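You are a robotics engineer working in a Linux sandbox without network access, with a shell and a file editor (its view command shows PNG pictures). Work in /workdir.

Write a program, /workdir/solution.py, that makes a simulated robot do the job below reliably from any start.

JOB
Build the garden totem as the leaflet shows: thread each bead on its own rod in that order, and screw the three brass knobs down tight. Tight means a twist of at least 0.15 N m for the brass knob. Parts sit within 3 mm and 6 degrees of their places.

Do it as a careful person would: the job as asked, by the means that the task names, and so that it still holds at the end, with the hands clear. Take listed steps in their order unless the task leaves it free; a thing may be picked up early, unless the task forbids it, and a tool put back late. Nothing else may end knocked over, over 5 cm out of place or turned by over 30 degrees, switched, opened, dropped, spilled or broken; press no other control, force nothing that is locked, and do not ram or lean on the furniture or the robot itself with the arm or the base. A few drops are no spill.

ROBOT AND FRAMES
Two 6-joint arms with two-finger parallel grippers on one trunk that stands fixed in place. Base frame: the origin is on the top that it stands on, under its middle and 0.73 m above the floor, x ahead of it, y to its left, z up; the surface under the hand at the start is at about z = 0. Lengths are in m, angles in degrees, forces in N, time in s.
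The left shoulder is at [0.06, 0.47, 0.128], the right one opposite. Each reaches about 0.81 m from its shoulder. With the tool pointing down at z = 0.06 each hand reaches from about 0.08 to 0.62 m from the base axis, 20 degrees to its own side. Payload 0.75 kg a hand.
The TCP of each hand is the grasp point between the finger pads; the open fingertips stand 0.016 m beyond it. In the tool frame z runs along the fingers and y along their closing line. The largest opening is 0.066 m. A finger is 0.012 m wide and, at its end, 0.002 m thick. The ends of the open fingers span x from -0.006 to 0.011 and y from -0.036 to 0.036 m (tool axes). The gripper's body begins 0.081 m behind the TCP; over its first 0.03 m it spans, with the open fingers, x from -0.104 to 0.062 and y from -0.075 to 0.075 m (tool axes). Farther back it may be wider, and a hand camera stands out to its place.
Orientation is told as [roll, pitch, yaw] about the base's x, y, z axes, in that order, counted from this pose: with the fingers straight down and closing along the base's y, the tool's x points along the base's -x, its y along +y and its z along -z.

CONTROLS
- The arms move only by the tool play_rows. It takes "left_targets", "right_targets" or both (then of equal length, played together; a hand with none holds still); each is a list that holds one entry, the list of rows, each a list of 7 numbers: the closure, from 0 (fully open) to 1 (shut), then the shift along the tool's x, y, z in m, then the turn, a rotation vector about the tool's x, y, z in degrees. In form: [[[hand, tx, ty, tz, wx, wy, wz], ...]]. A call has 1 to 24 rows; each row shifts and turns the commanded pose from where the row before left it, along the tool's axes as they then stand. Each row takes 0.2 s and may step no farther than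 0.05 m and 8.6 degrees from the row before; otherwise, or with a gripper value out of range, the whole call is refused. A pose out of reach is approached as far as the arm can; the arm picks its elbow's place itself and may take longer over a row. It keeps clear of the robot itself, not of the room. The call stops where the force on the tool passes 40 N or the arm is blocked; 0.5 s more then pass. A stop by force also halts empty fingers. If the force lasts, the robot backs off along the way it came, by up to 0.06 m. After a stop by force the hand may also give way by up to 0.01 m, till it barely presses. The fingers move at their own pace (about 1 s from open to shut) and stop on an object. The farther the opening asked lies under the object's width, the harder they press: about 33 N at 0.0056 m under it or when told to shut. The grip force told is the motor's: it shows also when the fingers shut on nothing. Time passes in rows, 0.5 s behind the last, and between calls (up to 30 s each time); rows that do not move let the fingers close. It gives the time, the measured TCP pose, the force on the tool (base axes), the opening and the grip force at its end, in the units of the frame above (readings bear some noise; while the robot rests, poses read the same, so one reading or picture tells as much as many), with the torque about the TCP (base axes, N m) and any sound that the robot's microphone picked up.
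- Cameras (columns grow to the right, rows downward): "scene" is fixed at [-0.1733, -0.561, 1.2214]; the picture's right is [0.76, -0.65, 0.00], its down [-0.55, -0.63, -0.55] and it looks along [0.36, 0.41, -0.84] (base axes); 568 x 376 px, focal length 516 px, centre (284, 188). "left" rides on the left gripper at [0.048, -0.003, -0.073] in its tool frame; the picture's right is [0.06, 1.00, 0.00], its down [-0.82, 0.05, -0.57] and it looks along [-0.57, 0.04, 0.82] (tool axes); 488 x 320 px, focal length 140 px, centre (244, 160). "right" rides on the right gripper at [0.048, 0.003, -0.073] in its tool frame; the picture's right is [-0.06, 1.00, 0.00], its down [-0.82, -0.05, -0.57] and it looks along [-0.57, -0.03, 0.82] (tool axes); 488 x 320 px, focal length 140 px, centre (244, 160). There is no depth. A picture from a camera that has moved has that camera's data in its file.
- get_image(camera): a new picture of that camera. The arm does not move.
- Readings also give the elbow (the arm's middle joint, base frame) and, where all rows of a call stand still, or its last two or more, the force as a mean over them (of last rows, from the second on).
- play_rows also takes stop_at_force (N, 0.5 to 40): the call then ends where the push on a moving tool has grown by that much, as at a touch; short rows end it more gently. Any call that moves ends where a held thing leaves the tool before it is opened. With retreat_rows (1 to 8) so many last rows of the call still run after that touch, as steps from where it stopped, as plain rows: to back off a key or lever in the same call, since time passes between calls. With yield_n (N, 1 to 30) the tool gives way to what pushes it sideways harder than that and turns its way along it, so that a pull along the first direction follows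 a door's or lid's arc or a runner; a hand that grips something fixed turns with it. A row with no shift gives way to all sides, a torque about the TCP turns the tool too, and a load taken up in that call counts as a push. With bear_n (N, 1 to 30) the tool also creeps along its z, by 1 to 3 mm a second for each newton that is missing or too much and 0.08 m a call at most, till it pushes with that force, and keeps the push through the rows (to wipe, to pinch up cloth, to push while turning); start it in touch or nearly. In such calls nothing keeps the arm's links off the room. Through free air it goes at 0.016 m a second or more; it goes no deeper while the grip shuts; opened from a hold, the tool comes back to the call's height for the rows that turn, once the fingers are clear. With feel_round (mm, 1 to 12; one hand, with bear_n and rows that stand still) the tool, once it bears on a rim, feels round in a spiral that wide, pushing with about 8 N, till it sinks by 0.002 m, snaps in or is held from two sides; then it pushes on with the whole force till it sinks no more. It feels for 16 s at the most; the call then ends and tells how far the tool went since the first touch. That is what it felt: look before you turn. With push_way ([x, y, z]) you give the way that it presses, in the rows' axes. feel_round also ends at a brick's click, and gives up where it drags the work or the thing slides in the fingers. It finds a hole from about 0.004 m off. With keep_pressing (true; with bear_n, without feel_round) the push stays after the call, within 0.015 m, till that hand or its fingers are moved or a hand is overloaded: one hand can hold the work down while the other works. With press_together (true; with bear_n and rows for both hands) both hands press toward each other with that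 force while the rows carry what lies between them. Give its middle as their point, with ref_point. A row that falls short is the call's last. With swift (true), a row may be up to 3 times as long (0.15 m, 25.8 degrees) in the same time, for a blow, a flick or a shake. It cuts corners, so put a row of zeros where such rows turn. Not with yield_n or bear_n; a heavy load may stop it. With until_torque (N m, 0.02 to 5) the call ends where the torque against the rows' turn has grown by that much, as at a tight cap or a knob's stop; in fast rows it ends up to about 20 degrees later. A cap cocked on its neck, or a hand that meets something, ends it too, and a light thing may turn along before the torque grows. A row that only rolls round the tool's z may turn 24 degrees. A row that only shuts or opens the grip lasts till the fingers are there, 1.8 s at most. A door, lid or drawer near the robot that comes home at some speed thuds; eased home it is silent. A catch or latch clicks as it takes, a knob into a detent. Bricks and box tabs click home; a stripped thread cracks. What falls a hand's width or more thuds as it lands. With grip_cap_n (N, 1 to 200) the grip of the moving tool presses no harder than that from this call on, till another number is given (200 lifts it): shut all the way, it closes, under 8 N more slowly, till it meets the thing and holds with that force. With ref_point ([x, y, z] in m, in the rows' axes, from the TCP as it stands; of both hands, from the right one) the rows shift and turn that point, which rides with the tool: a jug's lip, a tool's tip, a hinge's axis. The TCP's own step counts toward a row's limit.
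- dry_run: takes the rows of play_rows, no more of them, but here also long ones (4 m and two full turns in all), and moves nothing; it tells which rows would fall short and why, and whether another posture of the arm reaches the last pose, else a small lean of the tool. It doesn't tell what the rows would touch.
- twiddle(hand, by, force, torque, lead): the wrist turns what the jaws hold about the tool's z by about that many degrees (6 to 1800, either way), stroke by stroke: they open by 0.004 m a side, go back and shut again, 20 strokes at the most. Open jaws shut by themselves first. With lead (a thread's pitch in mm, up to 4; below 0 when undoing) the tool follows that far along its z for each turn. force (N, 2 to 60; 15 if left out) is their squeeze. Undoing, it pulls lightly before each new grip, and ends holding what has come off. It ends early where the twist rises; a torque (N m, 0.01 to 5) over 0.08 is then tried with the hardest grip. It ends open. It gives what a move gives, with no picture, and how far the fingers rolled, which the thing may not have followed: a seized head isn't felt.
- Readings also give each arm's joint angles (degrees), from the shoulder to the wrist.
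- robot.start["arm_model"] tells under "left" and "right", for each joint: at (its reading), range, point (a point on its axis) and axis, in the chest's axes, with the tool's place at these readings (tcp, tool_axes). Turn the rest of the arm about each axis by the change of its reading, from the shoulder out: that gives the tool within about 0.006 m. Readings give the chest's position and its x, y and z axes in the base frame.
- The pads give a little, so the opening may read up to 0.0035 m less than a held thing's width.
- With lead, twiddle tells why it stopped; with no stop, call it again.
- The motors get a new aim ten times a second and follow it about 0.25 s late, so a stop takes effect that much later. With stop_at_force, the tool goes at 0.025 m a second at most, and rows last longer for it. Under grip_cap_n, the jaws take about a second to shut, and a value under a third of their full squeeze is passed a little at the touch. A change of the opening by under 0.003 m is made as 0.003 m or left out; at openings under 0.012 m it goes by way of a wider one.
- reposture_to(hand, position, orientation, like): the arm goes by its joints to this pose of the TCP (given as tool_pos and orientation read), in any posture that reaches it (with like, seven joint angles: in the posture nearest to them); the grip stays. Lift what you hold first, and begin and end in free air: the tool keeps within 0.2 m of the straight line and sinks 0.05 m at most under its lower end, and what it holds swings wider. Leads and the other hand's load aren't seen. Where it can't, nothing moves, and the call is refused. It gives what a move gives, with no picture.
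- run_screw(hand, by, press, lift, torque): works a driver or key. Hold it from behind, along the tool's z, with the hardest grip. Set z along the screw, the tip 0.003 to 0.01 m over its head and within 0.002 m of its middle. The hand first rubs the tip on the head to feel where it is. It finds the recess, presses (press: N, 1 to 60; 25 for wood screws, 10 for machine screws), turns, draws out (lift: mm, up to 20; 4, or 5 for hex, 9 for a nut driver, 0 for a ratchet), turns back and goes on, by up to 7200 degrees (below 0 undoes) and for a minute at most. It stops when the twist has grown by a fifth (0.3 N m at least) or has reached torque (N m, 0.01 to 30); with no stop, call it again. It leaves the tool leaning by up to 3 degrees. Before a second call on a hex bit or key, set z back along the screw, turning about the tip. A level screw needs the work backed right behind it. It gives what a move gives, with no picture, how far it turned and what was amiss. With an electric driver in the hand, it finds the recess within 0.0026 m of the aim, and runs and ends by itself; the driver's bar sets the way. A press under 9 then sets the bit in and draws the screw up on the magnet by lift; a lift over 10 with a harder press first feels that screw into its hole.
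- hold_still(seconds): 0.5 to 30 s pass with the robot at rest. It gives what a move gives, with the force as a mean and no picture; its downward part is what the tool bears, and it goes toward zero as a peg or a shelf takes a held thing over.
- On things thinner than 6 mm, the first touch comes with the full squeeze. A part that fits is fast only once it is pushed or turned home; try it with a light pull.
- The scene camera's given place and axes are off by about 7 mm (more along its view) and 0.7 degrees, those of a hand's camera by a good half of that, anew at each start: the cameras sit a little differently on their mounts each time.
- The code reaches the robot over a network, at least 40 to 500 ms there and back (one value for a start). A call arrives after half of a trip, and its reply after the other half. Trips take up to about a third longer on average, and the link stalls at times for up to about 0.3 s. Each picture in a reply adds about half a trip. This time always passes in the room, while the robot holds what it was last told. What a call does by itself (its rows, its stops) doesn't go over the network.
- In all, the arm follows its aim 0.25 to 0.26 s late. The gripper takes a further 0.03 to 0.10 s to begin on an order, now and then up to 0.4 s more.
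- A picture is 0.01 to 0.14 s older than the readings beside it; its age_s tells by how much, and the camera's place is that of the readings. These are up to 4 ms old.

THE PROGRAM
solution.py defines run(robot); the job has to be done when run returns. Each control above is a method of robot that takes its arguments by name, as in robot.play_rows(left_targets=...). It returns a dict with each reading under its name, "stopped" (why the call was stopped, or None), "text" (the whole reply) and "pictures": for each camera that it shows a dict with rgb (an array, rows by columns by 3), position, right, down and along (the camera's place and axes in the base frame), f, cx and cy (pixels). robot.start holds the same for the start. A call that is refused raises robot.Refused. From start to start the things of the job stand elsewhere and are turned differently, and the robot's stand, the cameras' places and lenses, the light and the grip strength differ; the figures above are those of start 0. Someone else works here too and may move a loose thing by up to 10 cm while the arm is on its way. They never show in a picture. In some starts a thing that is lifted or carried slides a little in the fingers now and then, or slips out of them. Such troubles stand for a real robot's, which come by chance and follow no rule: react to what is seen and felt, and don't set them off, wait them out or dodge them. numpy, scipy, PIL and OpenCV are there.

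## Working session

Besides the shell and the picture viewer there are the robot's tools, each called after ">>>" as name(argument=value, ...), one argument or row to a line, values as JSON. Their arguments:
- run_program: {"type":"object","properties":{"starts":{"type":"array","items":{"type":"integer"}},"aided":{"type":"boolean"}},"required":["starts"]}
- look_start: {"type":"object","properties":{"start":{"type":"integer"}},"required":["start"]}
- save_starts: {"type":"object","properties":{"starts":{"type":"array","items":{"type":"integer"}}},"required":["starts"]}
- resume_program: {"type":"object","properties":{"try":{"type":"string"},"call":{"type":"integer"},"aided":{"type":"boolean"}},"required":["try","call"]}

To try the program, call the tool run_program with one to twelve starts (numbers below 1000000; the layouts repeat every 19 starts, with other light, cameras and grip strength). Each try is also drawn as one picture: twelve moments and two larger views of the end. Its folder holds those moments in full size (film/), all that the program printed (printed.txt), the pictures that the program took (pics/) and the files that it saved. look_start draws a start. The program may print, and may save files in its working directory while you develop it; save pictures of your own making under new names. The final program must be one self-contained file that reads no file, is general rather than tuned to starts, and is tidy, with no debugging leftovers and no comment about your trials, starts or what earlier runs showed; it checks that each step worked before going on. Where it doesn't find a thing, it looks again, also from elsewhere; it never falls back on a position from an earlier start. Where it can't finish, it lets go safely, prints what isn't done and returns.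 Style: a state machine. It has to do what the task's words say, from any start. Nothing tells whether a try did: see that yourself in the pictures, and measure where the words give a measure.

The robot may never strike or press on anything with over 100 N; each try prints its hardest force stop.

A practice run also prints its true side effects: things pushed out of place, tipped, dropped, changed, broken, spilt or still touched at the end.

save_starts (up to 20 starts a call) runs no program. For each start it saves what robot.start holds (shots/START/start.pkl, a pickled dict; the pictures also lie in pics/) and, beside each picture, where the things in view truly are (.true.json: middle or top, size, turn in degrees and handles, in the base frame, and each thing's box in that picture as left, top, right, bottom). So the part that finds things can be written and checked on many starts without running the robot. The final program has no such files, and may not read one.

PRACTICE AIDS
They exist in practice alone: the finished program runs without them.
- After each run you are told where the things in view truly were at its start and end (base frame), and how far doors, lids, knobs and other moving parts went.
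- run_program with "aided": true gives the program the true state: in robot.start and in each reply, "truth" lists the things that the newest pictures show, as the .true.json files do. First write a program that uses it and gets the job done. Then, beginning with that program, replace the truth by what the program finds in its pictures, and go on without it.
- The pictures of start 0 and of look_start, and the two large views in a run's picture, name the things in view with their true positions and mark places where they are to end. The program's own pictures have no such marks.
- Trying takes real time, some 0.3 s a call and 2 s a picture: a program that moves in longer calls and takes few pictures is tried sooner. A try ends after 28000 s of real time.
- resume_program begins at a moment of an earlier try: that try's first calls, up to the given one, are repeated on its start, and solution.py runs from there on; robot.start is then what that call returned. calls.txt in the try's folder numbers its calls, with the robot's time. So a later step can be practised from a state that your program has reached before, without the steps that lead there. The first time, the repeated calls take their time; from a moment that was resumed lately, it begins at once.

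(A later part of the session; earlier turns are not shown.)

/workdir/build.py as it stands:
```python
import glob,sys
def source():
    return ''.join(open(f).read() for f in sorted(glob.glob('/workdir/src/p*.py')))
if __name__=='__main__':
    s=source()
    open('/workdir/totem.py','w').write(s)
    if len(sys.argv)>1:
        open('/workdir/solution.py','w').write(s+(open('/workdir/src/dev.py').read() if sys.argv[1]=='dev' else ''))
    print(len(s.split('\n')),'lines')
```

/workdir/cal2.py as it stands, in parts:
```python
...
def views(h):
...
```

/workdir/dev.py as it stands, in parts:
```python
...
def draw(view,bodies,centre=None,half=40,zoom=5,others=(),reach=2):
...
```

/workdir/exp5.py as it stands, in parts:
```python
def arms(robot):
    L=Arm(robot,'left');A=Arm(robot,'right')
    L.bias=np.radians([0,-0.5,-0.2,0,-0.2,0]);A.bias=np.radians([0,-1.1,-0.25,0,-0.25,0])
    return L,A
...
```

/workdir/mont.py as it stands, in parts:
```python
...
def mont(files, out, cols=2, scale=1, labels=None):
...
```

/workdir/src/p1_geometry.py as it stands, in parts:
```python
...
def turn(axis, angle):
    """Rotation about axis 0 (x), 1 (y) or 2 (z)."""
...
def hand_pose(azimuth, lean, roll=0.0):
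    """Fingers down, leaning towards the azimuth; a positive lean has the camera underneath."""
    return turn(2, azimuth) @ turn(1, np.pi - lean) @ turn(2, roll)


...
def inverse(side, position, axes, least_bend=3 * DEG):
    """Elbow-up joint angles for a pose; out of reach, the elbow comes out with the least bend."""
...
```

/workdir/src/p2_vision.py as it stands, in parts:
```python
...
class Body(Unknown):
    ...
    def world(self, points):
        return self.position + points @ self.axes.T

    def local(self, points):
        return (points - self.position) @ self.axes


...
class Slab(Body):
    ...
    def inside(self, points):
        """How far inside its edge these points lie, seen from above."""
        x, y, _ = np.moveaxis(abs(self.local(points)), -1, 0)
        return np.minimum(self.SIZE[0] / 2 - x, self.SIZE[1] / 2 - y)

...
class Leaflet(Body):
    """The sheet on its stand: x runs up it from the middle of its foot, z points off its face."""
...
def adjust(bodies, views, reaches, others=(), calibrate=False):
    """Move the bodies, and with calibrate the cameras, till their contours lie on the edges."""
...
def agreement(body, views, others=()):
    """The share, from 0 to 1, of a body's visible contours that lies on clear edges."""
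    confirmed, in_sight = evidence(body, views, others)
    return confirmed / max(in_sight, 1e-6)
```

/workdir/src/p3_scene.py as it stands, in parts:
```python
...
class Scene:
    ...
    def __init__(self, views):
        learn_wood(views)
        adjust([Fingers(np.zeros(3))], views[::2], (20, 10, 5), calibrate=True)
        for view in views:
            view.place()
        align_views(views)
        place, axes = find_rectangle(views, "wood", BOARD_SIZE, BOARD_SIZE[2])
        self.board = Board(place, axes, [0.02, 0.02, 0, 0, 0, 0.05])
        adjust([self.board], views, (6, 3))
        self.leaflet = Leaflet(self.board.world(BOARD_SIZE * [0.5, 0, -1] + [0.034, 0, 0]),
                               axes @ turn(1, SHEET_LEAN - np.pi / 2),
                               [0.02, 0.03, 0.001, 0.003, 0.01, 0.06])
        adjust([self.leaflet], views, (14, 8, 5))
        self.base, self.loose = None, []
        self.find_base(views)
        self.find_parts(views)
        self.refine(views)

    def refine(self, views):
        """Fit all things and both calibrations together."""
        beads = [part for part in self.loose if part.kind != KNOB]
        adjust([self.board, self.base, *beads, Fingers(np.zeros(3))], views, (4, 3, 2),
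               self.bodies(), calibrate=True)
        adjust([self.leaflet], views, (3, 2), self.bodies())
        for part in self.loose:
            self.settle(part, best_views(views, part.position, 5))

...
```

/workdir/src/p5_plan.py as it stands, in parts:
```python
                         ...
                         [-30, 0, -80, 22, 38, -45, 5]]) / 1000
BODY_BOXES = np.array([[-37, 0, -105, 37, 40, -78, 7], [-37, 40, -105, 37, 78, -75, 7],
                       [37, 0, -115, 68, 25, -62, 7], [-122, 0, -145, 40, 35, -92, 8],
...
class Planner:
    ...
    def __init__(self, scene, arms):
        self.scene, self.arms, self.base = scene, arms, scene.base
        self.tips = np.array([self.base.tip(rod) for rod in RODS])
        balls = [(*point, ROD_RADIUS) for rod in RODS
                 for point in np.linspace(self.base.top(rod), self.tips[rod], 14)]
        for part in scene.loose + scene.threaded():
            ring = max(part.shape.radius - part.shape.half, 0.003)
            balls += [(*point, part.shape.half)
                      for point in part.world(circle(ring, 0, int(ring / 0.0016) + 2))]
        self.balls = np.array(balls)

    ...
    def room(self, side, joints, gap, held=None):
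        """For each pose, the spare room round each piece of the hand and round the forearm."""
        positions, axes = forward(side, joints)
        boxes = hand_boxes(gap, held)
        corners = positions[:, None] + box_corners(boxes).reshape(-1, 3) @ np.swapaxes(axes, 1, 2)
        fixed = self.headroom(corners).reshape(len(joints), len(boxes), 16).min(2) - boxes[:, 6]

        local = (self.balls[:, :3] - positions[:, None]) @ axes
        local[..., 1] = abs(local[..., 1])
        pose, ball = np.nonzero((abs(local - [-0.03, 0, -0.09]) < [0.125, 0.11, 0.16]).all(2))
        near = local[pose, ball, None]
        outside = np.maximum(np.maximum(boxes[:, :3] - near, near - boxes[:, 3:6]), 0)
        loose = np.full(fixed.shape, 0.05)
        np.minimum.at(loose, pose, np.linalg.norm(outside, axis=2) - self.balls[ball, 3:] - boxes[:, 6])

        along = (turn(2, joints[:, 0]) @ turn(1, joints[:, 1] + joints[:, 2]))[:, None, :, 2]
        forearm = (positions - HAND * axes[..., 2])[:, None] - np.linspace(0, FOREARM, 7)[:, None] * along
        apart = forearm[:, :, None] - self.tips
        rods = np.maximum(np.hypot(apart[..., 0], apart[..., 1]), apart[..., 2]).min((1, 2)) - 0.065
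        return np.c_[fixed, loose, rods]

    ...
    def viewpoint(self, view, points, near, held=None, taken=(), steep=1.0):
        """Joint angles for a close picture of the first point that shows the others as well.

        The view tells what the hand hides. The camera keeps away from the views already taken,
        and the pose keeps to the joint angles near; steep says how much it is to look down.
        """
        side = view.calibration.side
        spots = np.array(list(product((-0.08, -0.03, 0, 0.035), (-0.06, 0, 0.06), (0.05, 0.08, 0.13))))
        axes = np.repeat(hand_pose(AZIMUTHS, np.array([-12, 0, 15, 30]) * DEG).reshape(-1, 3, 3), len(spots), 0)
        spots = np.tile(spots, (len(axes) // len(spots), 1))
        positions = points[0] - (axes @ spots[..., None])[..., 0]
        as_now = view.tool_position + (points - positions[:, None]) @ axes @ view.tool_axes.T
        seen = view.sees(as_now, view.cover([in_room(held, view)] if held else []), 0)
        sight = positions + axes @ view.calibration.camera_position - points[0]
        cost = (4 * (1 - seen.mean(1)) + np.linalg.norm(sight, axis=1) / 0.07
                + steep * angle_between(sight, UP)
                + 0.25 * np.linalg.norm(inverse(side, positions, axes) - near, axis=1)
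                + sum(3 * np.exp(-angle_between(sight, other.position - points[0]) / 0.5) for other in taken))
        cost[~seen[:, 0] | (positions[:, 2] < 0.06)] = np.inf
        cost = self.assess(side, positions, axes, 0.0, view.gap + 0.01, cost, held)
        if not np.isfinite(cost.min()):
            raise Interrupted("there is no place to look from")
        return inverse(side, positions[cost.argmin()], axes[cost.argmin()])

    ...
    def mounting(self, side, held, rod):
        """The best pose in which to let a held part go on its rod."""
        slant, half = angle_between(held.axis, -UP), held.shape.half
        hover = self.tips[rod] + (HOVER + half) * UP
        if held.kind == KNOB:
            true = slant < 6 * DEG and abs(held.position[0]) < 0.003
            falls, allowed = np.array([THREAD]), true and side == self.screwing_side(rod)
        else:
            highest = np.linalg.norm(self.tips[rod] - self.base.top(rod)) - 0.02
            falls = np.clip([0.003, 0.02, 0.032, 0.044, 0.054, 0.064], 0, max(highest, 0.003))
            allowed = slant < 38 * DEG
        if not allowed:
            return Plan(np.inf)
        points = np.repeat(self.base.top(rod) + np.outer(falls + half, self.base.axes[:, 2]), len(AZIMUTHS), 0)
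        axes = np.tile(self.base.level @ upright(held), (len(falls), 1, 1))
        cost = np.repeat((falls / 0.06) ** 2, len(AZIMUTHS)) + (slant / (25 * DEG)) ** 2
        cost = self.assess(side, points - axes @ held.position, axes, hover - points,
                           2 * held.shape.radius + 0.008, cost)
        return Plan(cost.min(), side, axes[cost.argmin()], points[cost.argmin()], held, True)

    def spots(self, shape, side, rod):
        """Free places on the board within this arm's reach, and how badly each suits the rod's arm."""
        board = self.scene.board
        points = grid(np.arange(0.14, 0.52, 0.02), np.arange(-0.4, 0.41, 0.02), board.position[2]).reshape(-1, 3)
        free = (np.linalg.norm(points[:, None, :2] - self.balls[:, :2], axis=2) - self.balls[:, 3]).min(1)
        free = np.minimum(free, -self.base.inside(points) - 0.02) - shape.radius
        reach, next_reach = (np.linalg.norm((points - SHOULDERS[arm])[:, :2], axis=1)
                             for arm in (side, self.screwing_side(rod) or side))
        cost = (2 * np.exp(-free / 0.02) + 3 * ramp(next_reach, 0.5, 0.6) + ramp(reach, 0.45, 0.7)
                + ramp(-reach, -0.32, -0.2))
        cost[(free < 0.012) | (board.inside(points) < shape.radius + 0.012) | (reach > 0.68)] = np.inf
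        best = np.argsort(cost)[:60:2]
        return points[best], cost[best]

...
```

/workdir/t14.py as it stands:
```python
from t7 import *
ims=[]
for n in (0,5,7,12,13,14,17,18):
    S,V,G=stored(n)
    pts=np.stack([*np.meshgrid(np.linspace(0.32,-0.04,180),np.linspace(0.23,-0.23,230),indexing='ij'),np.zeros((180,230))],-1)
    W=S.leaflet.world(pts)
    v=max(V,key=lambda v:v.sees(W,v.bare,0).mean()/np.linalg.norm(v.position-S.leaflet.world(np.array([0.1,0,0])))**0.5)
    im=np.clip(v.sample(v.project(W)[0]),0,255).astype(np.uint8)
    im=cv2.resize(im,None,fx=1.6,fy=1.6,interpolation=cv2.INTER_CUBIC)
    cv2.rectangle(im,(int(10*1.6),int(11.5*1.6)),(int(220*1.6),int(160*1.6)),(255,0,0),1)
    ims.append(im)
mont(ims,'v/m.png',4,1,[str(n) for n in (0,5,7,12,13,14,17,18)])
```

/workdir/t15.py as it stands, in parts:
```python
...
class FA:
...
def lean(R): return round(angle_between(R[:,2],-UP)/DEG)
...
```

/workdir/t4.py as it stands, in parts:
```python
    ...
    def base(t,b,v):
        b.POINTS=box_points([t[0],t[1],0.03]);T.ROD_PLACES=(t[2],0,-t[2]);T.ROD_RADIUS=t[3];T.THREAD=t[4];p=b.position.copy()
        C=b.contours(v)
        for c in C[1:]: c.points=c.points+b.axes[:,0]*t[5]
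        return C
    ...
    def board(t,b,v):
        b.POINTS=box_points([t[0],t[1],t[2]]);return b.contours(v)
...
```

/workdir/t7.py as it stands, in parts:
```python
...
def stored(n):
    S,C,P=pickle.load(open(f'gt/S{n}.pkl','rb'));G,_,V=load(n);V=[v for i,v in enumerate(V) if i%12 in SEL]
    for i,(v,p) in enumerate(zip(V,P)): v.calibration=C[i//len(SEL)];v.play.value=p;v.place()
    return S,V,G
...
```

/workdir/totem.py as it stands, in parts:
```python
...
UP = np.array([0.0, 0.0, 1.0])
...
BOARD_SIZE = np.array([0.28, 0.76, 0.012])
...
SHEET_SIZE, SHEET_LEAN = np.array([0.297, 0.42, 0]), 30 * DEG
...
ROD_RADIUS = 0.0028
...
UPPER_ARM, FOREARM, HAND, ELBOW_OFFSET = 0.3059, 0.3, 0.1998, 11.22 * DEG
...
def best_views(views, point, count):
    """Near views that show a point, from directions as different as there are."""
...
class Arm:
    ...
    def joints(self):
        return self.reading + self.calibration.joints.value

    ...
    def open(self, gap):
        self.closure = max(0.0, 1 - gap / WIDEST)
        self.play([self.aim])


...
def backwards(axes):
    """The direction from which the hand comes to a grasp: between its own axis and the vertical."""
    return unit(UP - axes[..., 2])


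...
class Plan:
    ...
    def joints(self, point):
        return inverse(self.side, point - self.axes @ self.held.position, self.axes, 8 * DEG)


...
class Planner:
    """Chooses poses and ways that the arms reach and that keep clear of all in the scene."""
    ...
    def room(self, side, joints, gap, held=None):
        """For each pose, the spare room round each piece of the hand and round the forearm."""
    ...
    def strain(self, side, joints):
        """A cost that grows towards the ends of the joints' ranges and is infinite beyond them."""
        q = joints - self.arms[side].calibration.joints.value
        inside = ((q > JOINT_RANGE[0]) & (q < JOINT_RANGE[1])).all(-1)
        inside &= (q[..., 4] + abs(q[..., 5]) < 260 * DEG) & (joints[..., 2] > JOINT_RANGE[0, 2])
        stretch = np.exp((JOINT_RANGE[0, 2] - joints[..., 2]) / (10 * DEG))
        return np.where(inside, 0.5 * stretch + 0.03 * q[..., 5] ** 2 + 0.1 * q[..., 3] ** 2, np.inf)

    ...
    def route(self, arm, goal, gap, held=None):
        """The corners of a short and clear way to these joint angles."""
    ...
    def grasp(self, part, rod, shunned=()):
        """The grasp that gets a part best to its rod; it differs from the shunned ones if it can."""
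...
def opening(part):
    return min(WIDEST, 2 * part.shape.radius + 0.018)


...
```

```bash
cd /workdir && python - <<'EOF'
p='/workdir/src/p5_plan.py';s=open(p).read()
s=s.replace('''np.linspace(0, FOREARM, 7)[:, None] * along
        apart = forearm[:, :, None] - self.tips
        rods = np.maximum(np.hypot(apart[..., 0], apart[..., 1]), apart[..., 2]).min((1, 2)) - 0.065
''','''np.linspace(0, FOREARM, 11)[:, None] * along
        apart = forearm[:, :, None] - self.tips
        apart[..., 2] = np.maximum(apart[..., 2], 0)
        rods = np.linalg.norm(apart, axis=3).min((1, 2)) - 0.055
''')
s=s.replace("self.tips[rod], 14)]","self.tips[rod] - ROD_RADIUS * UP, 14)]")
s=s.replace("[[-37, 0, -105, 37, 40, -78, 7], [-37, 40,","[[-37, 0, -105, 37, 40, -80, 6], [-37, 40,")
s=s.replace("[0.003, 0.02, 0.032, 0.044, 0.054, 0.064]","[0.003, 0.018, 0.03, 0.04, 0.05, 0.057, 0.064]")
s=s.replace("product((-0.08, -0.03, 0, 0.035), (-0.06, 0, 0.06), (0.05, 0.08, 0.13))","product((-0.07, -0.035, 0, 0.035), (-0.05, 0, 0.05), (0.04, 0.065, 0.11))")
s=s.replace("+ 0.25 * np.linalg.norm(inverse","+ 0.6 * np.linalg.norm(inverse")
open(p,'w').write(s)
EOF
python build.py && (python t15.py 0 1 2 3 4 5 6 7 8 9 > a.txt 2>&1 & python t15.py 10 11 12 13 14 15 16 17 18 > b.txt 2>&1; wait; cat a.txt b.txt)
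```

```text
1366 lines
0 14s blb:l0/0f57(221) | brt:r21/20f3(121) | blt:r21/20f30(111) | grb:r21/21f18(112) | yeb:l19/14f3(121) | brd:r21/15f3(222) | brk:r22/63>t10 r14/14>t0 l0/0f10(221) | brk:l29/0f10(321)
1 15s blb:l0/0f57(121) | whd:l34/0f18(221) | blt:r6/7f18(121) | brk:l21/20>t0 l0/0f10(111) | brk:l1/125>t125 l21/69>t30 l0/0f10(111) | brk:l21/71>t30 l0/0f10(121)
2 14s blb:l0/0f57(121) | whr:r21/20f40(111) | brk:l0/0>t0 l0/0>t0 l0/0>t0 l0/0>t0 LOOP | brk:r7/7>t0 r0/0f10(121)
3 22s blb:l7/7f57(111) | brr:l21/20f64(221) | whr:r21/21f57(131) | brt:r21/21f30(221) | blt:r22/0f3(121) | bld:l15/7f3(221) | yeb:l37/54>t10 l0/0f3(111) | brk:l28/14>t0 l0/0f10(111) | brk:l28/28>t0 l0/0f10(111) | brk:l28/147>t147 l20/70>t30 r0/0f10(311)
4 16s blb:l0/0f57(211) | grb:r35/61>t20 l0/0f3(221) | yeb:l35/55>t20 r0/0f3(321) | yet:l0/44>t0 l0/0f3(111) | brk:r7/7>t0 r0/0f10(121) | brk:r35/34>t0 r0/0f10(112) | brk:l21/72>t20 l0/0f10(211)
5 13s blb:l0/0f57(121) | whd:l21/49>t10 l0/0f18(121) | yeb:NOGRASP | brk:r28/28>t10 l0/0f10(221) | brk:l7/7>t0 l0/0f10(121)
6 10s blb:l0/0f57(111) | yeb:l15/21f3(221) | brd:r17/14f3(222) | brk:r21/20>t0 r0/0f10(111) | brk:r21/20>t0 l0/0f10(221)
7 14s PULL right r0 [0.08 0.  ] l50 | blb:l0/0f57(121) | whr:r21/21f18(111) | brk:NOGRASP | brk:l14/14>t0 l0/0f10(111) | brk:r28/145>t145 r27/63>t20 r21/21>t0 l0/0f10(221)
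8 18s blb:l7/7f57(122) | whr:r0/0>t0 r0/0>t0 r0/0>t0 r0/0>t0 LOOP | yed:r21/21f30(121) | brt:r35/34f50(232) | brd:r21/21f3(111) | blr:r21/21f3(221)
9 19s blb:l0/0f57(211) | brr:l14/14f50(122) | whr:r21/21f57(131) | brt:r21/21f30(121) | blt:r33/7f18(111) | brk:l14/13>t0 l0/0f10(111) | brk:l21/21>t0 l0/0f10(111) | brk:l14/30>t0 r0/0f10(311)
10 21s blb:l0/0f57(111) | brr:l21/20f64(221) | whr:r21/20f57(121) | brt:r21/20f30(221) | yet:l21/21f3(222) | brk:l14/13>t0 l0/0f10(111) | brk:l37/21>t0 l0/0f10(111) | brk:r29/14>t0 r0/0f10(111)
11 11s PULL right r0 [ 0.015 -0.026] l35 | grd:l14/13f64(121) | blb:l0/0f57(221) | whr:r35/34f18(122) | brt:r35/35f3(122) | grb: !!there is no clear way | brk:l7/7>t0 l0/0f10(111)
12 22s blb:l0/0f57(211) | whr:r28/27>t0 l0/0f18(211) | yed:r21/21f30(121) | brt:r7/6>t0 l35/34f3(132) | grr:r21/21f18(121) | brd:r21/20f3(221) | blr:r21/21f3(111) | brk:l8/98>t98 l21/69>t30 l0/0f10(111) | brk:l21/21>t0 l0/0f10(111) | brk:l1/42>t10 r0/0f10(221)
13 13s blb:l7/7f57(211) | brk:l4/112>t112 l21/69>t30 r0/0f10(221) | brk:r14/14>t0 r0/0f10(121) | brk:NOGRASP
14 26s blb:l0/0f57(211) | whr:r0/0>t0 r0/0>t0 r0/0>t0 r0/0>t0 LOOP | yed:r21/21f30(121) | brt:r19/35f56(121) | grr:r21/21f18(111) | brd:r21/21f3(221) | blr:r21/21f3(221) | brk:l14/13>t0 l0/0f10(111) | brk:r14/14>t0 r0/0f10(111)
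15 15s grd:l28/27f57(112) | blb:l7/7f57(111) | yed:r1/35f40(213) | bld:l21/21f18(111) | yeb:l21/21f16(221) | brd: !!there is no clear way | brk:r28/27>t0 r0/0f10(121) | brk: !!there is no clear way
16 20s blb:l0/0f57(211) | brr:l14/13f64(231) | whr:r21/21f57(131) | brt:r21/21f30(121) | brk:r7/6>t0 r0/0>t0 r0/0>t0 r0/0>t0 LOOP | brk:r35/80>t30 r0/0f10(111)
17 12s blb:l0/0f57(121) | whr:r28/28f57(111) | yed:r21/21f30(121) | brt:r28/28f50(112) | brd:r21/21f3(221) | blr:r21/21f3(111) | brk:l14/13>t0 l0/0f10(121) | brk:NOGRASP
18 18s grd:l14/14f57(111) | blb:l0/0f57(221) | brt:r21/20f3(112) | bld:l23/14f3(221) | brk:l28/143>t143 l20/70>t30 l0/0f10(111) | brk:l18/91>t80 l21/69>t30 l0/0f10(111)
```

```bash
cd /workdir && python - <<'EOF'
p='/workdir/src/p3_scene.py';s=open(p).read()
a=s.index('        self.leaflet = Leaflet(');b=s.index('        self.base, self.loose = None, []')
s=s[:a]+'''        self.leaflet = max((self.try_leaflet(across, views[::2]) for across in (-0.06, -0.02, 0.02, 0.06)),
                           key=lambda leaflet: agreement(leaflet, views[::2]))
'''+s[b:]
s=s.replace('''    def refine(self, views):''','''    def try_leaflet(self, across, views):
        """Fit the leaflet, which stands behind the board, from a guess of how far to the left."""
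        leaflet = Leaflet(self.board.world(BOARD_SIZE * [0.5, 0, -1] + [0.04, across, 0]),
                          self.board.axes @ turn(1, SHEET_LEAN - np.pi / 2),
                          [0.02, 0.03, 0.001, 0.003, 0.01, 0.06])
        adjust([leaflet], views, (14, 8, 5, 3))
        return leaflet

    def refine(self, views):''')
open(p,'w').write(s)
EOF
python build.py; cat all7.sh; sh all7.sh 2>&1 | cut -c1-200
```

```text
1372 lines
python build.py; (python t7.py 0 1 2 3 4 5 6 7 8 9 > a.txt 2>&1 & python t7.py 10 11 12 13 14 15 16 17 18 > b.txt 2>&1; wait); cat a.txt b.txt | cut -c1-260
1372 lines
0 18s gauge [-4. -0. -4.] sd [0.2 0.6 0.4] lf [46.  3.] -0.7 kn [42, 34, 0] (0.35, 'green barrel')   
1 26s gauge [ -6.  -2. -10.] sd [0.2 0.4 0.6] lf [46.  2.] -0.2 kn [0, 67, 144] (0.37, 'green barrel')   
2 23s gauge [ 2. -1. -5.] sd [0.2 0.4 0.2] lf [44.  1.] 0.2 kn [0, 0, 0] (0.28, 'white round')   
3 16s gauge [ 1. -3. -7.] sd [0.2 0.2 0.4] lf [49.  6.] -2.5 kn [0, 113, 51] (0.35, 'green barrel')   
4 11s gauge [2. 4. 9.] sd [0.4 0.7 0.5] lf [45.  1.] 0.3 kn [0, 0, 51] (0.4, 'blue barrel')  ['green barrel 0,-2,0 t82/90'] 
5 17s gauge [5. 3. 7.] sd [0.2 0.8 1. ] lf [39. 25.] -0.0 kn [0, 0, 0] (0.17, 'yellow barrel')  ['yellow barrel 0,0,-3 t0/27'] 
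6 24s gauge [-4. -0.  6.] sd [0.2 0.4 0.2] lf [45.  1.] 0.2 kn [0, 0, 49] (0.42, 'green barrel')   
7 30s gauge [-0. -1. -1.] sd [0.3 0.3 0.2] lf [ 47. -16.] -0.1 kn [0, 0, 119] (0.32, 'green barrel')   
8 18s gauge [ 2.  4. 11.] sd [0.2 0.4 0.4] lf [48.  1.] -0.3 kn [0, 0, 0] (0.28, 'white round')   
9 15s gauge [-0. -1.  3.] sd [0.2 0.3 0.3] lf [46.  4.] -0.8 kn [0, 0, 47] (0.33, 'yellow barrel')   
10 20s gauge [8. 0. 1.] sd [0.2 0.3 0.2] lf [46.  2.] -0.3 kn [0, 3, 128] (0.34, 'green barrel')   
11 14s gauge [-1. -4. -2.] sd [0.3 0.4 0.4] lf [44.  5.] -1.2 kn [0, 0, 0] (0.22, 'white round')  ['white round 0,-1,0 t59/0'] 
12 16s gauge [-1. -1. -6.] sd [0.2 0.5 0.3] lf [ 33. -27.] -1.0 kn [44, 0, 0] (0.34, 'yellow barrel')   
13 13s gauge [-4.  3.  4.] sd [0.2 0.3 0.4] lf [39. 20.] 0.9 kn [106, 0, 89] (0.36, 'green barrel')   
14 23s gauge [-1. -0.  0.] sd [0.2 0.3 0.3] lf [39. 59.] -2.7 kn [0, 0, 0] (0.38, 'blue barrel')   
15 20s gauge [-2.  5. 16.] sd [0.3 0.2 0.5] lf [43. -0.] 0.3 kn [0, 0, 0] (0.39, 'blue barrel')   
16 30s gauge [ 0. -3. -2.] sd [0.2 0.4 0.3] lf [46.  3.] -0.2 kn [0, 0, 32] (0.4, 'green barrel')   
17 36s gauge [ -4.  -3. -12.] sd [0.3 0.5 0.4] lf [ 47. -21.] -0.7 kn [0, 68, 45] (0.41, 'green barrel')   
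18 23s gauge [-1.  1.  4.] sd [0.4 0.3 0.5] lf [47.  2.] -0.3 kn [0, 72, 128] (0.27, 'yellow barrel')   
```

```bash
cd /workdir && sed -i 's/(0,5,7,12,13,14,17,18)/(5,7,12,13,14,17)/g; s/v\/m.png.,4/v\/m.png'"'"',3/' t14.py && python t14.py && sed -i 's/3 \* ramp(next_reach, 0.5, 0.6)/9 * ramp(next_reach, 0.52, 0.62)/' src/p5_plan.py && python build.py
```

```text
1372 lines
```

View /workdir/v/m.png

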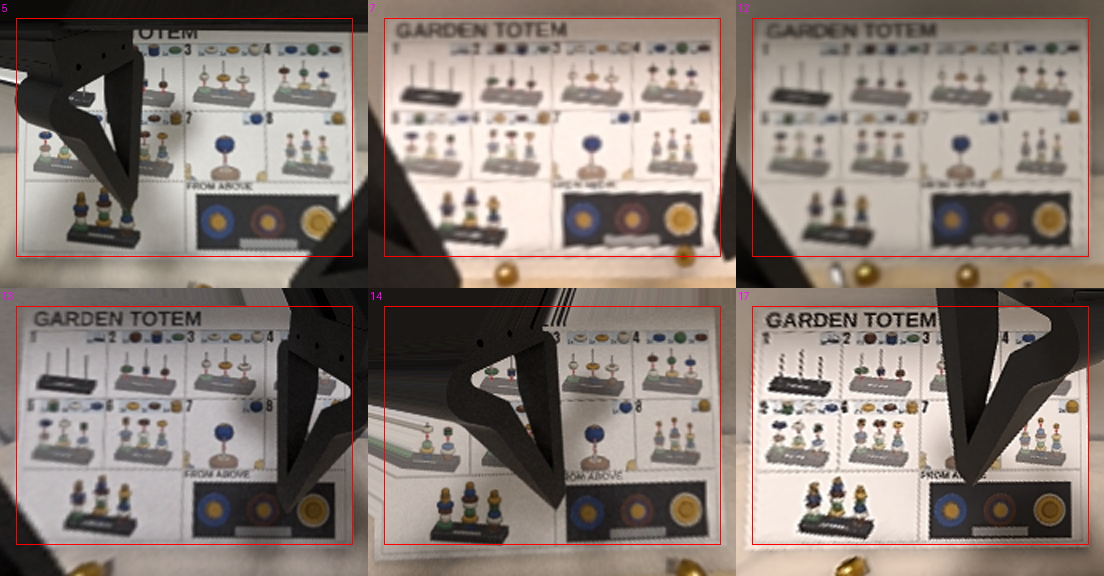

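```bash
cd /workdir && python data.py | cut -c1-330; cat > t17.py <<'EOF'
from t7 import *
S,V,G=stored(12)
ims=[]
for p in S.loose:
    if p.kind==KNOB and p.tilt>0.3:
        print(p.position)
        for v in best_views(V,p.position,4): ims.append(draw(v,[],p.position,30,5))
mont(ims,'v/m.png',4,1,['']*4)
EOF
python t17.py
```

```text
0 16 False [] [('yellow barrel', 28), ('brown disc', 33)] []
1 16 False [] [('white disc', 32), ('blue tapered', 13)] []
2 17 True [] [('white round', 180)] []
3 16 False [] [('blue disc', 22), ('yellow barrel', 90), ('blue tapered', 23)] []
4 17 True [] [('yellow barrel', 90), ('green barrel', 90), ('yellow tapered', 45)] []
5 16 False [] [('yellow barrel', 27), ('white disc', 27)] []
6 16 False [] [('brown tapered', 15), ('yellow barrel', 31), ('brown disc', 30)] []
7 16 False [] [('brown tapered', 42)] []
8 18 True [(0.454, 0.177, 0.023, 0)] [] []
9 16 False [] [('blue tapered', 40)] []
10 16 False [] [] []
11 16 False [] [('green barrel', 90)] []
12 16 False [] [] []
13 17 True [] [] []
14 16 False [] [('brown tapered', 16)] []
15 18 True [(0.488, -0.002, 0.023, 0)] [('white round', 180), ('yellow disc', 34), ('brown disc', 30)] []
16 17 True [] [] []
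17 18 True [(0.503, 0.103, 0.016, 35)] [] []
18 16 False [] [('blue disc', 32)] []
[0.5031 0.2815 0.0154]
```

View /workdir/v/m.png

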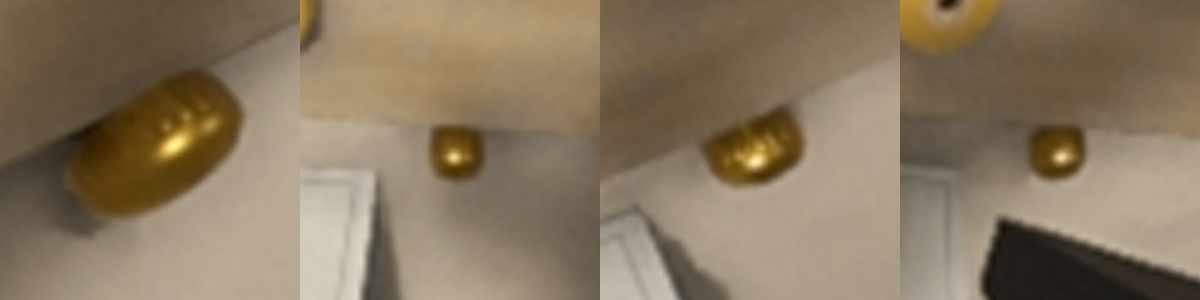

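```bash
cd /workdir && (python t15.py 0 1 2 3 4 5 6 7 8 9 > a.txt 2>&1 & python t15.py 10 11 12 13 14 15 16 17 18 > b.txt 2>&1; wait; cat a.txt b.txt) | python -c "
import sys
for l in sys.stdin:
    w=l.strip().split(' | ');print(' '.join(w[0].split()[:2]),[x for x in w if any(k in x for k in('NOG','!!','LOOP','PULL')) or x.count('>')>1])"
```

```text
0 13s []
1 15s ['brk:l0/144>t144 l20/70>t30 l0/0f10(111)']
2 11s []
3 20s ['brk:l21/105>t105 l27/63>t20 l0/0f10(111)']
4 18s ['brk:NOGRASP']
5 13s ['yeb:NOGRASP']
6 11s []
7 12s ['7 12s PULL left r0 [0.08 0.  ] l50', 'brk:NOGRASP', 'brk:r28/146>t146 r21/69>t50  !!there is no clear way']
8 10s []
9 17s []
10 20s ['brk:r14/142>t142 r27/63>t20 r0/0f10(111)']
11 14s ['11 14s PULL right r0 [ 0.015 -0.026] l35', 'whr:r31/89>t89 r21/69>t30 r0/0f18(211)', 'grb: !!there is no clear way']
12 12s []
13 15s ['brk:l13/118>t80 r34/56>t10 r0/0f10(121)']
14 14s []
15 13s ['brd: !!there is no clear way']
16 11s []
17 10s ['brk:NOGRASP']
18 19s ['brk:l35/150>t150 l20/70>t30 l0/0f10(111)', 'brk:l12/84>t80 l21/69>t30 l0/0f10(111)']
```

```bash
cd /workdir && cat > t16.py <<'EOF'
from t15 import *
def dbg(n,kind,pick):
    S,V,G=stored(n);arms={v.calibration.side:FA(v.calibration.side,v.calibration) for v in V}
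    K=[p for p in S.loose if p.kind==kind]
    if kind==KNOB: S.loose=K
    for p in K:
        P=Planner(S,arms);g=P.grasp(p,0)
        print(n,p.position,p.axis,'leaf',S.leaflet.local(p.position),'board',S.board.inside(p.position).round(3),'base',S.base.inside(p.position).round(3),g.cost)
        if g and pick:
            a=arms[g.side];pre=g.joints(g.point+BACK_OFF*backwards(g.axes));print(g.side,(pre/DEG).round(),(P.room(g.side,pre[None],opening(p))*1000).round())
            try: P.route(a,pre,opening(p))
            except Interrupted as e: print(e)
        if not g:
            for side in SIDES:
                axes=hand_pose(AZIMUTHS,np.arange(-49,50,7)*DEG).reshape(-1,3,3);pos=p.position-axes@[0,0,0.011];q=inverse(side,pos,axes)
                ok=np.isfinite(P.strain(side,q)+P.strain(side,inverse(side,pos+0.06*backwards(axes),axes)))
                if ok.any():
                    r=P.room(side,q[ok],opening(p));k=r.min(1).argmax();print(side,ok.sum(),(q[ok][k]/DEG).round(),lean(axes[ok][k]),(r[k]*1000).round())
dbg(4,KNOB,0);dbg(5,'yellow barrel',0);dbg(7,KNOB,0);dbg(17,KNOB,0);dbg(11,'green barrel',1);dbg(15,'brown disc',1)
EOF
python t16.py
```

```text
4 [ 0.4468 -0.0308  0.0234] [-0.0008  0.0002  1.    ] leaf [-0.0237 -0.0503  0.0904] board 0.046 base -0.075 3.495982930189701
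4 [0.4756 0.0855 0.0235] [-0.0007  0.0002  1.    ] leaf [-0.0095  0.0655  0.063 ] board 0.016 base -0.1 4.5804301958117755
4 [0.5051 0.0324 0.0154] [0.7732 0.0286 0.6335] leaf [-0.0036  0.0119  0.0339] board -0.013 base -0.092 inf
left 92 [-51.  60.  33.  19.  79. 112.] 21 [ 2. -1.  5. 15. 39. 41. 39. 28. 20. 95.  7.  6.  5. -2. 24. 47. 41. 50.  5. 35. 18.]
right 48 [  52.   56.   43.  -12.   56. -154.] 28 [-2. -1.  3. 11. 32. 32. 27. 36.  1. 82.  7.  6.  7.  5. 22. 38. 35. 50. 37. 32. 48.]
5 [0.1973 0.1127 0.0142] [ 0.0003 -0.0002  1.    ] leaf [-0.1453  0.0712  0.303 ] board -0.017 base -0.04 inf
left 211 [-75.   7. 126.  21.  30. -46.] 21 [-2.  1.  0.  5. 33. 47. 45. 50. 53. 95.  7.  6.  7. 16. 41. 50. 44. 50. 17. 50. 98.]
right 66 [ 75.  58.  35.   6.  84. -61.] 7 [ -5.  -0.  -5.  -5.  23.  55.  49.  33.  65. 108.   7.   6.   7.  16.  16.  14.  -4.  27.  17.   5.   8.]
7 [0.4351 0.0325 0.0235] [-0.0002  0.0001  1.    ] leaf [-0.0081  0.0348  0.0547] board 0.005 base -0.114 3.492963844280256
7 [0.3719 0.1214 0.0234] [-0.0001 -0.0001  1.    ] leaf [-0.0386  0.1234  0.1104] board 0.069 base -0.067 3.2889971200380286
7 [ 0.4722 -0.1698  0.0126] [ 0.7781 -0.3935 -0.4896] leaf [ 0.001  -0.1675  0.0167] board -0.032 base -0.191 16.301875282153457
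17 [0.4375 0.1747 0.0234] [ 0.0001 -0.      1.    ] leaf [-0.0286  0.1334  0.0973] board 0.051 base -0.057 3.303700593432067
17 [ 0.405  -0.0544  0.0204] [0.0003 0.9251 0.3798] leaf [-0.0439 -0.0964  0.1201] board 0.081 base -0.121 5.278298862477981
17 [0.4999 0.0982 0.0157] [0.7039 0.0028 0.7103] leaf [-0.0055  0.0583  0.037 ] board -0.013 base -0.103 6.363335915396217
11 [ 0.4748 -0.3149  0.0149] [0.9961 0.0819 0.0336] leaf [ 0.0086 -0.3312  0.0057] board -0.036 base -0.378 5.445384843588917
right [ 17.  50.  45.   7. 116.  14.] [[ 50.  56.  63.  51.  41.  60.  21.  80.  53.  43.  38.  42.  50.  50.  50.  50.  50.  50.  50.  50. 353.]]
15 [ 0.5012 -0.3111  0.0158] [0.5118 0.006  0.8591] leaf [-0.007  -0.3331  0.038 ] board -0.008 base -0.241 1.1349664688961998
right [ 16.  55.  34.   8. 118.  18.] [[ 53.  55.  59.  52.  45.  75.  36.  88.  78.  67.  46.  50.  50.  50.  50.  50.  50.  50.  50.  50. 262.]]
```

```bash
cd /workdir && ls && wc -l src/*.py && cat build.py && cat src/p1_geometry.py
```

```text
a.txt
all7.sh
b.txt
build.py
cal1.py
cal2.py
cal3.pkl
cal3.py
col.py
crops.py
data.py
dev.py
exp1.py
exp10.py
exp11.py
exp12.py
exp2.py
exp3.py
exp4.py
exp5.py
exp6.py
exp7.py
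exp8.py
exp9.py
fric.py
fric2.py
fric3.py
gt
gt.py
lib0.py
lib1.py
lib2.py
mont.py
pics
plotj.py
runs
shape.py
shots
solution.py
src
start0
t1.py
t10.py
t11.py
t12.py
t13.py
t14.py
t15.py
t16.py
t17.py
t2.py
t3.py
t4.py
t5.py
t6.py
t7.py
t8.py
t9.py
totem.py
v
  163 src/p1_geometry.py
  416 src/p2_vision.py
  272 src/p3_scene.py
  179 src/p4_arm.py
  341 src/p5_plan.py
 1371 total
import glob,sys
def source():
    return ''.join(open(f).read() for f in sorted(glob.glob('/workdir/src/p*.py')))
if __name__=='__main__':
    s=source()
    open('/workdir/totem.py','w').write(s)
    if len(sys.argv)>1:
        open('/workdir/solution.py','w').write(s+(open('/workdir/src/dev.py').read() if sys.argv[1]=='dev' else ''))
    print(len(s.split('\n')),'lines')
"""Build the garden totem: thread sixteen beads on three rods and screw three knobs down tight.

The hand cameras survey the table and calibrate both arms on what they see. A state machine then
takes the parts one by one in the leaflet's order: look, grasp, check, thread or screw, check.
Lengths are in metres and angles in radians, unless a name says degrees.
"""
from dataclasses import dataclass, field
from itertools import product

import cv2
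import numpy as np
from scipy.optimize import linear_sum_assignment
from scipy.spatial.transform import Rotation

DEG = np.pi / 180
UP = np.array([0.0, 0.0, 1.0])

# ---------------------------------------------------------------------------------------------
# The kit
# ---------------------------------------------------------------------------------------------

# The leaflet's rods from left to right as seen from the label, each from the bottom up.
LEAFLET = (
    ("green disc", "white round", "brown tapered", "blue disc", "yellow barrel"),
    ("blue barrel", "yellow disc", "green round", "white tapered", "brown disc", "blue round"),
    ("brown round", "white disc", "blue tapered", "green barrel", "yellow tapered"),
)
RODS = range(len(LEAFLET))
KNOB = "brass knob"
BEADS = [kind for stack in LEAFLET for kind in stack]

BOARD_SIZE = np.array([0.28, 0.76, 0.012])
BASE_SIZE = np.array([0.0886, 0.2288, 0.029])     # the label lies along the base's -x edge
SHEET_SIZE, SHEET_LEAN = np.array([0.297, 0.42, 0]), 30 * DEG
ROD_PLACES = (0.08, 0.0, -0.08)               # along the base's y
ROD_RADIUS = 0.0028
THREAD = 0.010                                # a rod's length above its last bead


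def circle(radius, height, count=32):
    angle = np.arange(count) * 2 * np.pi / count
    return np.stack([radius * np.cos(angle), radius * np.sin(angle), np.full(count, height)], 1)


class Shape:
    """A convex solid of revolution about z, given by (radius, height) corners in millimetres."""

    def __init__(self, corners, symmetric=True):
        corners = np.array(corners) / 1000
        self.symmetric = symmetric
        self.face = corners[-1]
        self.hole = np.array([0.0033, self.face[1] - np.sign(self.face[1]) * 0.002])
        self.corners = np.r_[corners, corners * [1, -1]] if symmetric else corners
        self.points = np.concatenate([circle(*corner) for corner in self.corners])
        self.radius, self.half = self.corners.max(0)

    def extent(self, cosine):
        """How far the solid reaches in a direction that has this cosine to its axis."""
        return (self.corners @ [np.sqrt(np.maximum(0.0, 1 - cosine ** 2)), cosine]).max(0)


SHAPES = {
    "disc": Shape([(26, 3.8), (12.1, 8.5)]),
    "round": Shape([(17.3, 5), (9.2, 14)]),
    "tapered": Shape([(21.5, 3.1), (9.1, 11.4)]),
    "barrel": Shape([(15, 5), (13.6, 13)]),
    "knob": Shape([(2.5, 11), (6.8, 9.5), (9.9, 6.5), (12, 3), (12.5, -1), (12.3, -6), (11.8, -11)],
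                  symmetric=False),
}


def shape_of(kind):
    return SHAPES[kind.split()[1]]


def stack_height(kinds):
    return sum(2 * shape_of(kind).half for kind in kinds)


# ---------------------------------------------------------------------------------------------
# Rotations and the arms' kinematics (all of it works on stacks of poses as well)
# ---------------------------------------------------------------------------------------------

SIDES = {"left": 1, "right": -1}
SHOULDERS = {side: np.array([0.06, 0.47 * sign, 0.128]) for side, sign in SIDES.items()}
UPPER_ARM, FOREARM, HAND, ELBOW_OFFSET = 0.3059, 0.3, 0.1998, 11.22 * DEG
TOOL_DOWN = np.diag([-1.0, 1.0, -1.0])


def unit(vector):
    return vector / (np.linalg.norm(vector, axis=-1, keepdims=True) + 1e-12)


def angle_between(a, b):
    return np.arccos(np.clip(np.sum(unit(a) * unit(b), axis=-1), -1, 1))


def turn(axis, angle):
    """Rotation about axis 0 (x), 1 (y) or 2 (z)."""
    i, j = (axis + 1) % 3, (axis + 2) % 3
    matrix = np.zeros(np.shape(angle) + (3, 3))
    matrix[..., axis, axis] = 1
    matrix[..., i, i] = matrix[..., j, j] = np.cos(angle)
    matrix[..., j, i] = np.sin(angle)
    matrix[..., i, j] = -matrix[..., j, i]
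    return matrix


def rotation(vector):
    return cv2.Rodrigues(np.asarray(vector, float))[0]


def rotation_vector(matrix):
    return Rotation.from_matrix(matrix).as_rotvec()


def swing(start, end):
    """The shortest rotation that takes one direction to another."""
    return rotation(unit(np.cross(start, end) + [1e-9, 0, 0]) * angle_between(start, end))


def hand_pose(azimuth, lean, roll=0.0):
    """Fingers down, leaning towards the azimuth; a positive lean has the camera underneath."""
    return turn(2, azimuth) @ turn(1, np.pi - lean) @ turn(2, roll)


def forward(side, joints):
    """TCP position and tool axes at these joint angles."""
    q = np.moveaxis(np.asarray(joints), -1, 0)
    waist = turn(2, q[0])
    forearm = waist @ turn(1, q[1] + q[2])
    axes = forearm @ turn(2, q[3]) @ turn(1, q[4]) @ turn(2, q[5])
    upper = waist @ turn(1, q[1] + ELBOW_OFFSET)
    links = UPPER_ARM * upper[..., 2] + FOREARM * forearm[..., 2] + HAND * axes[..., 2]
    return SHOULDERS[side] + links, axes


def inverse(side, position, axes, least_bend=3 * DEG):
    """Elbow-up joint angles for a pose; out of reach, the elbow comes out with the least bend."""
    x, y, z = np.moveaxis(position - HAND * axes[..., 2] - SHOULDERS[side], -1, 0)
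    cosine = (x * x + y * y + z * z - UPPER_ARM ** 2 - FOREARM ** 2) / (2 * UPPER_ARM * FOREARM)
    bend = np.arccos(np.clip(cosine, -1, np.cos(least_bend)))
    waist = np.arctan2(y, x)
    upper = np.arctan2(np.hypot(x, y), z) - np.arctan2(FOREARM * np.sin(bend),
                                                       UPPER_ARM + FOREARM * np.cos(bend))
    wrist = np.swapaxes(turn(2, waist) @ turn(1, upper + bend), -1, -2) @ axes
    return np.stack([waist, upper - ELBOW_OFFSET, bend + ELBOW_OFFSET,
                     np.arctan2(wrist[..., 1, 2], wrist[..., 0, 2]),
                     np.arccos(np.clip(wrist[..., 2, 2], -1, 1)),
                     np.arctan2(wrist[..., 2, 1], -wrist[..., 2, 0])], -1)


def joint_twists(side, joints):
    """Columns that tell how each joint moves the hand: shift at the origin, then turn."""
    q = joints
    waist = turn(2, q[0])
    forearm = waist @ turn(1, q[1] + q[2])
    hand = forearm @ turn(2, q[3]) @ turn(1, q[4])
    elbow = SHOULDERS[side] + UPPER_ARM * (waist @ turn(1, q[1] + ELBOW_OFFSET))[:, 2]
    wrist = elbow + FOREARM * forearm[:, 2]
    axes = np.array([UP, waist[:, 1], waist[:, 1], forearm[:, 2], hand[:, 1], hand[:, 2]])
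    points = np.array([SHOULDERS[side]] * 2 + [elbow] + [wrist] * 3)
    return np.r_[np.cross(points, axes).T, axes.T]
```

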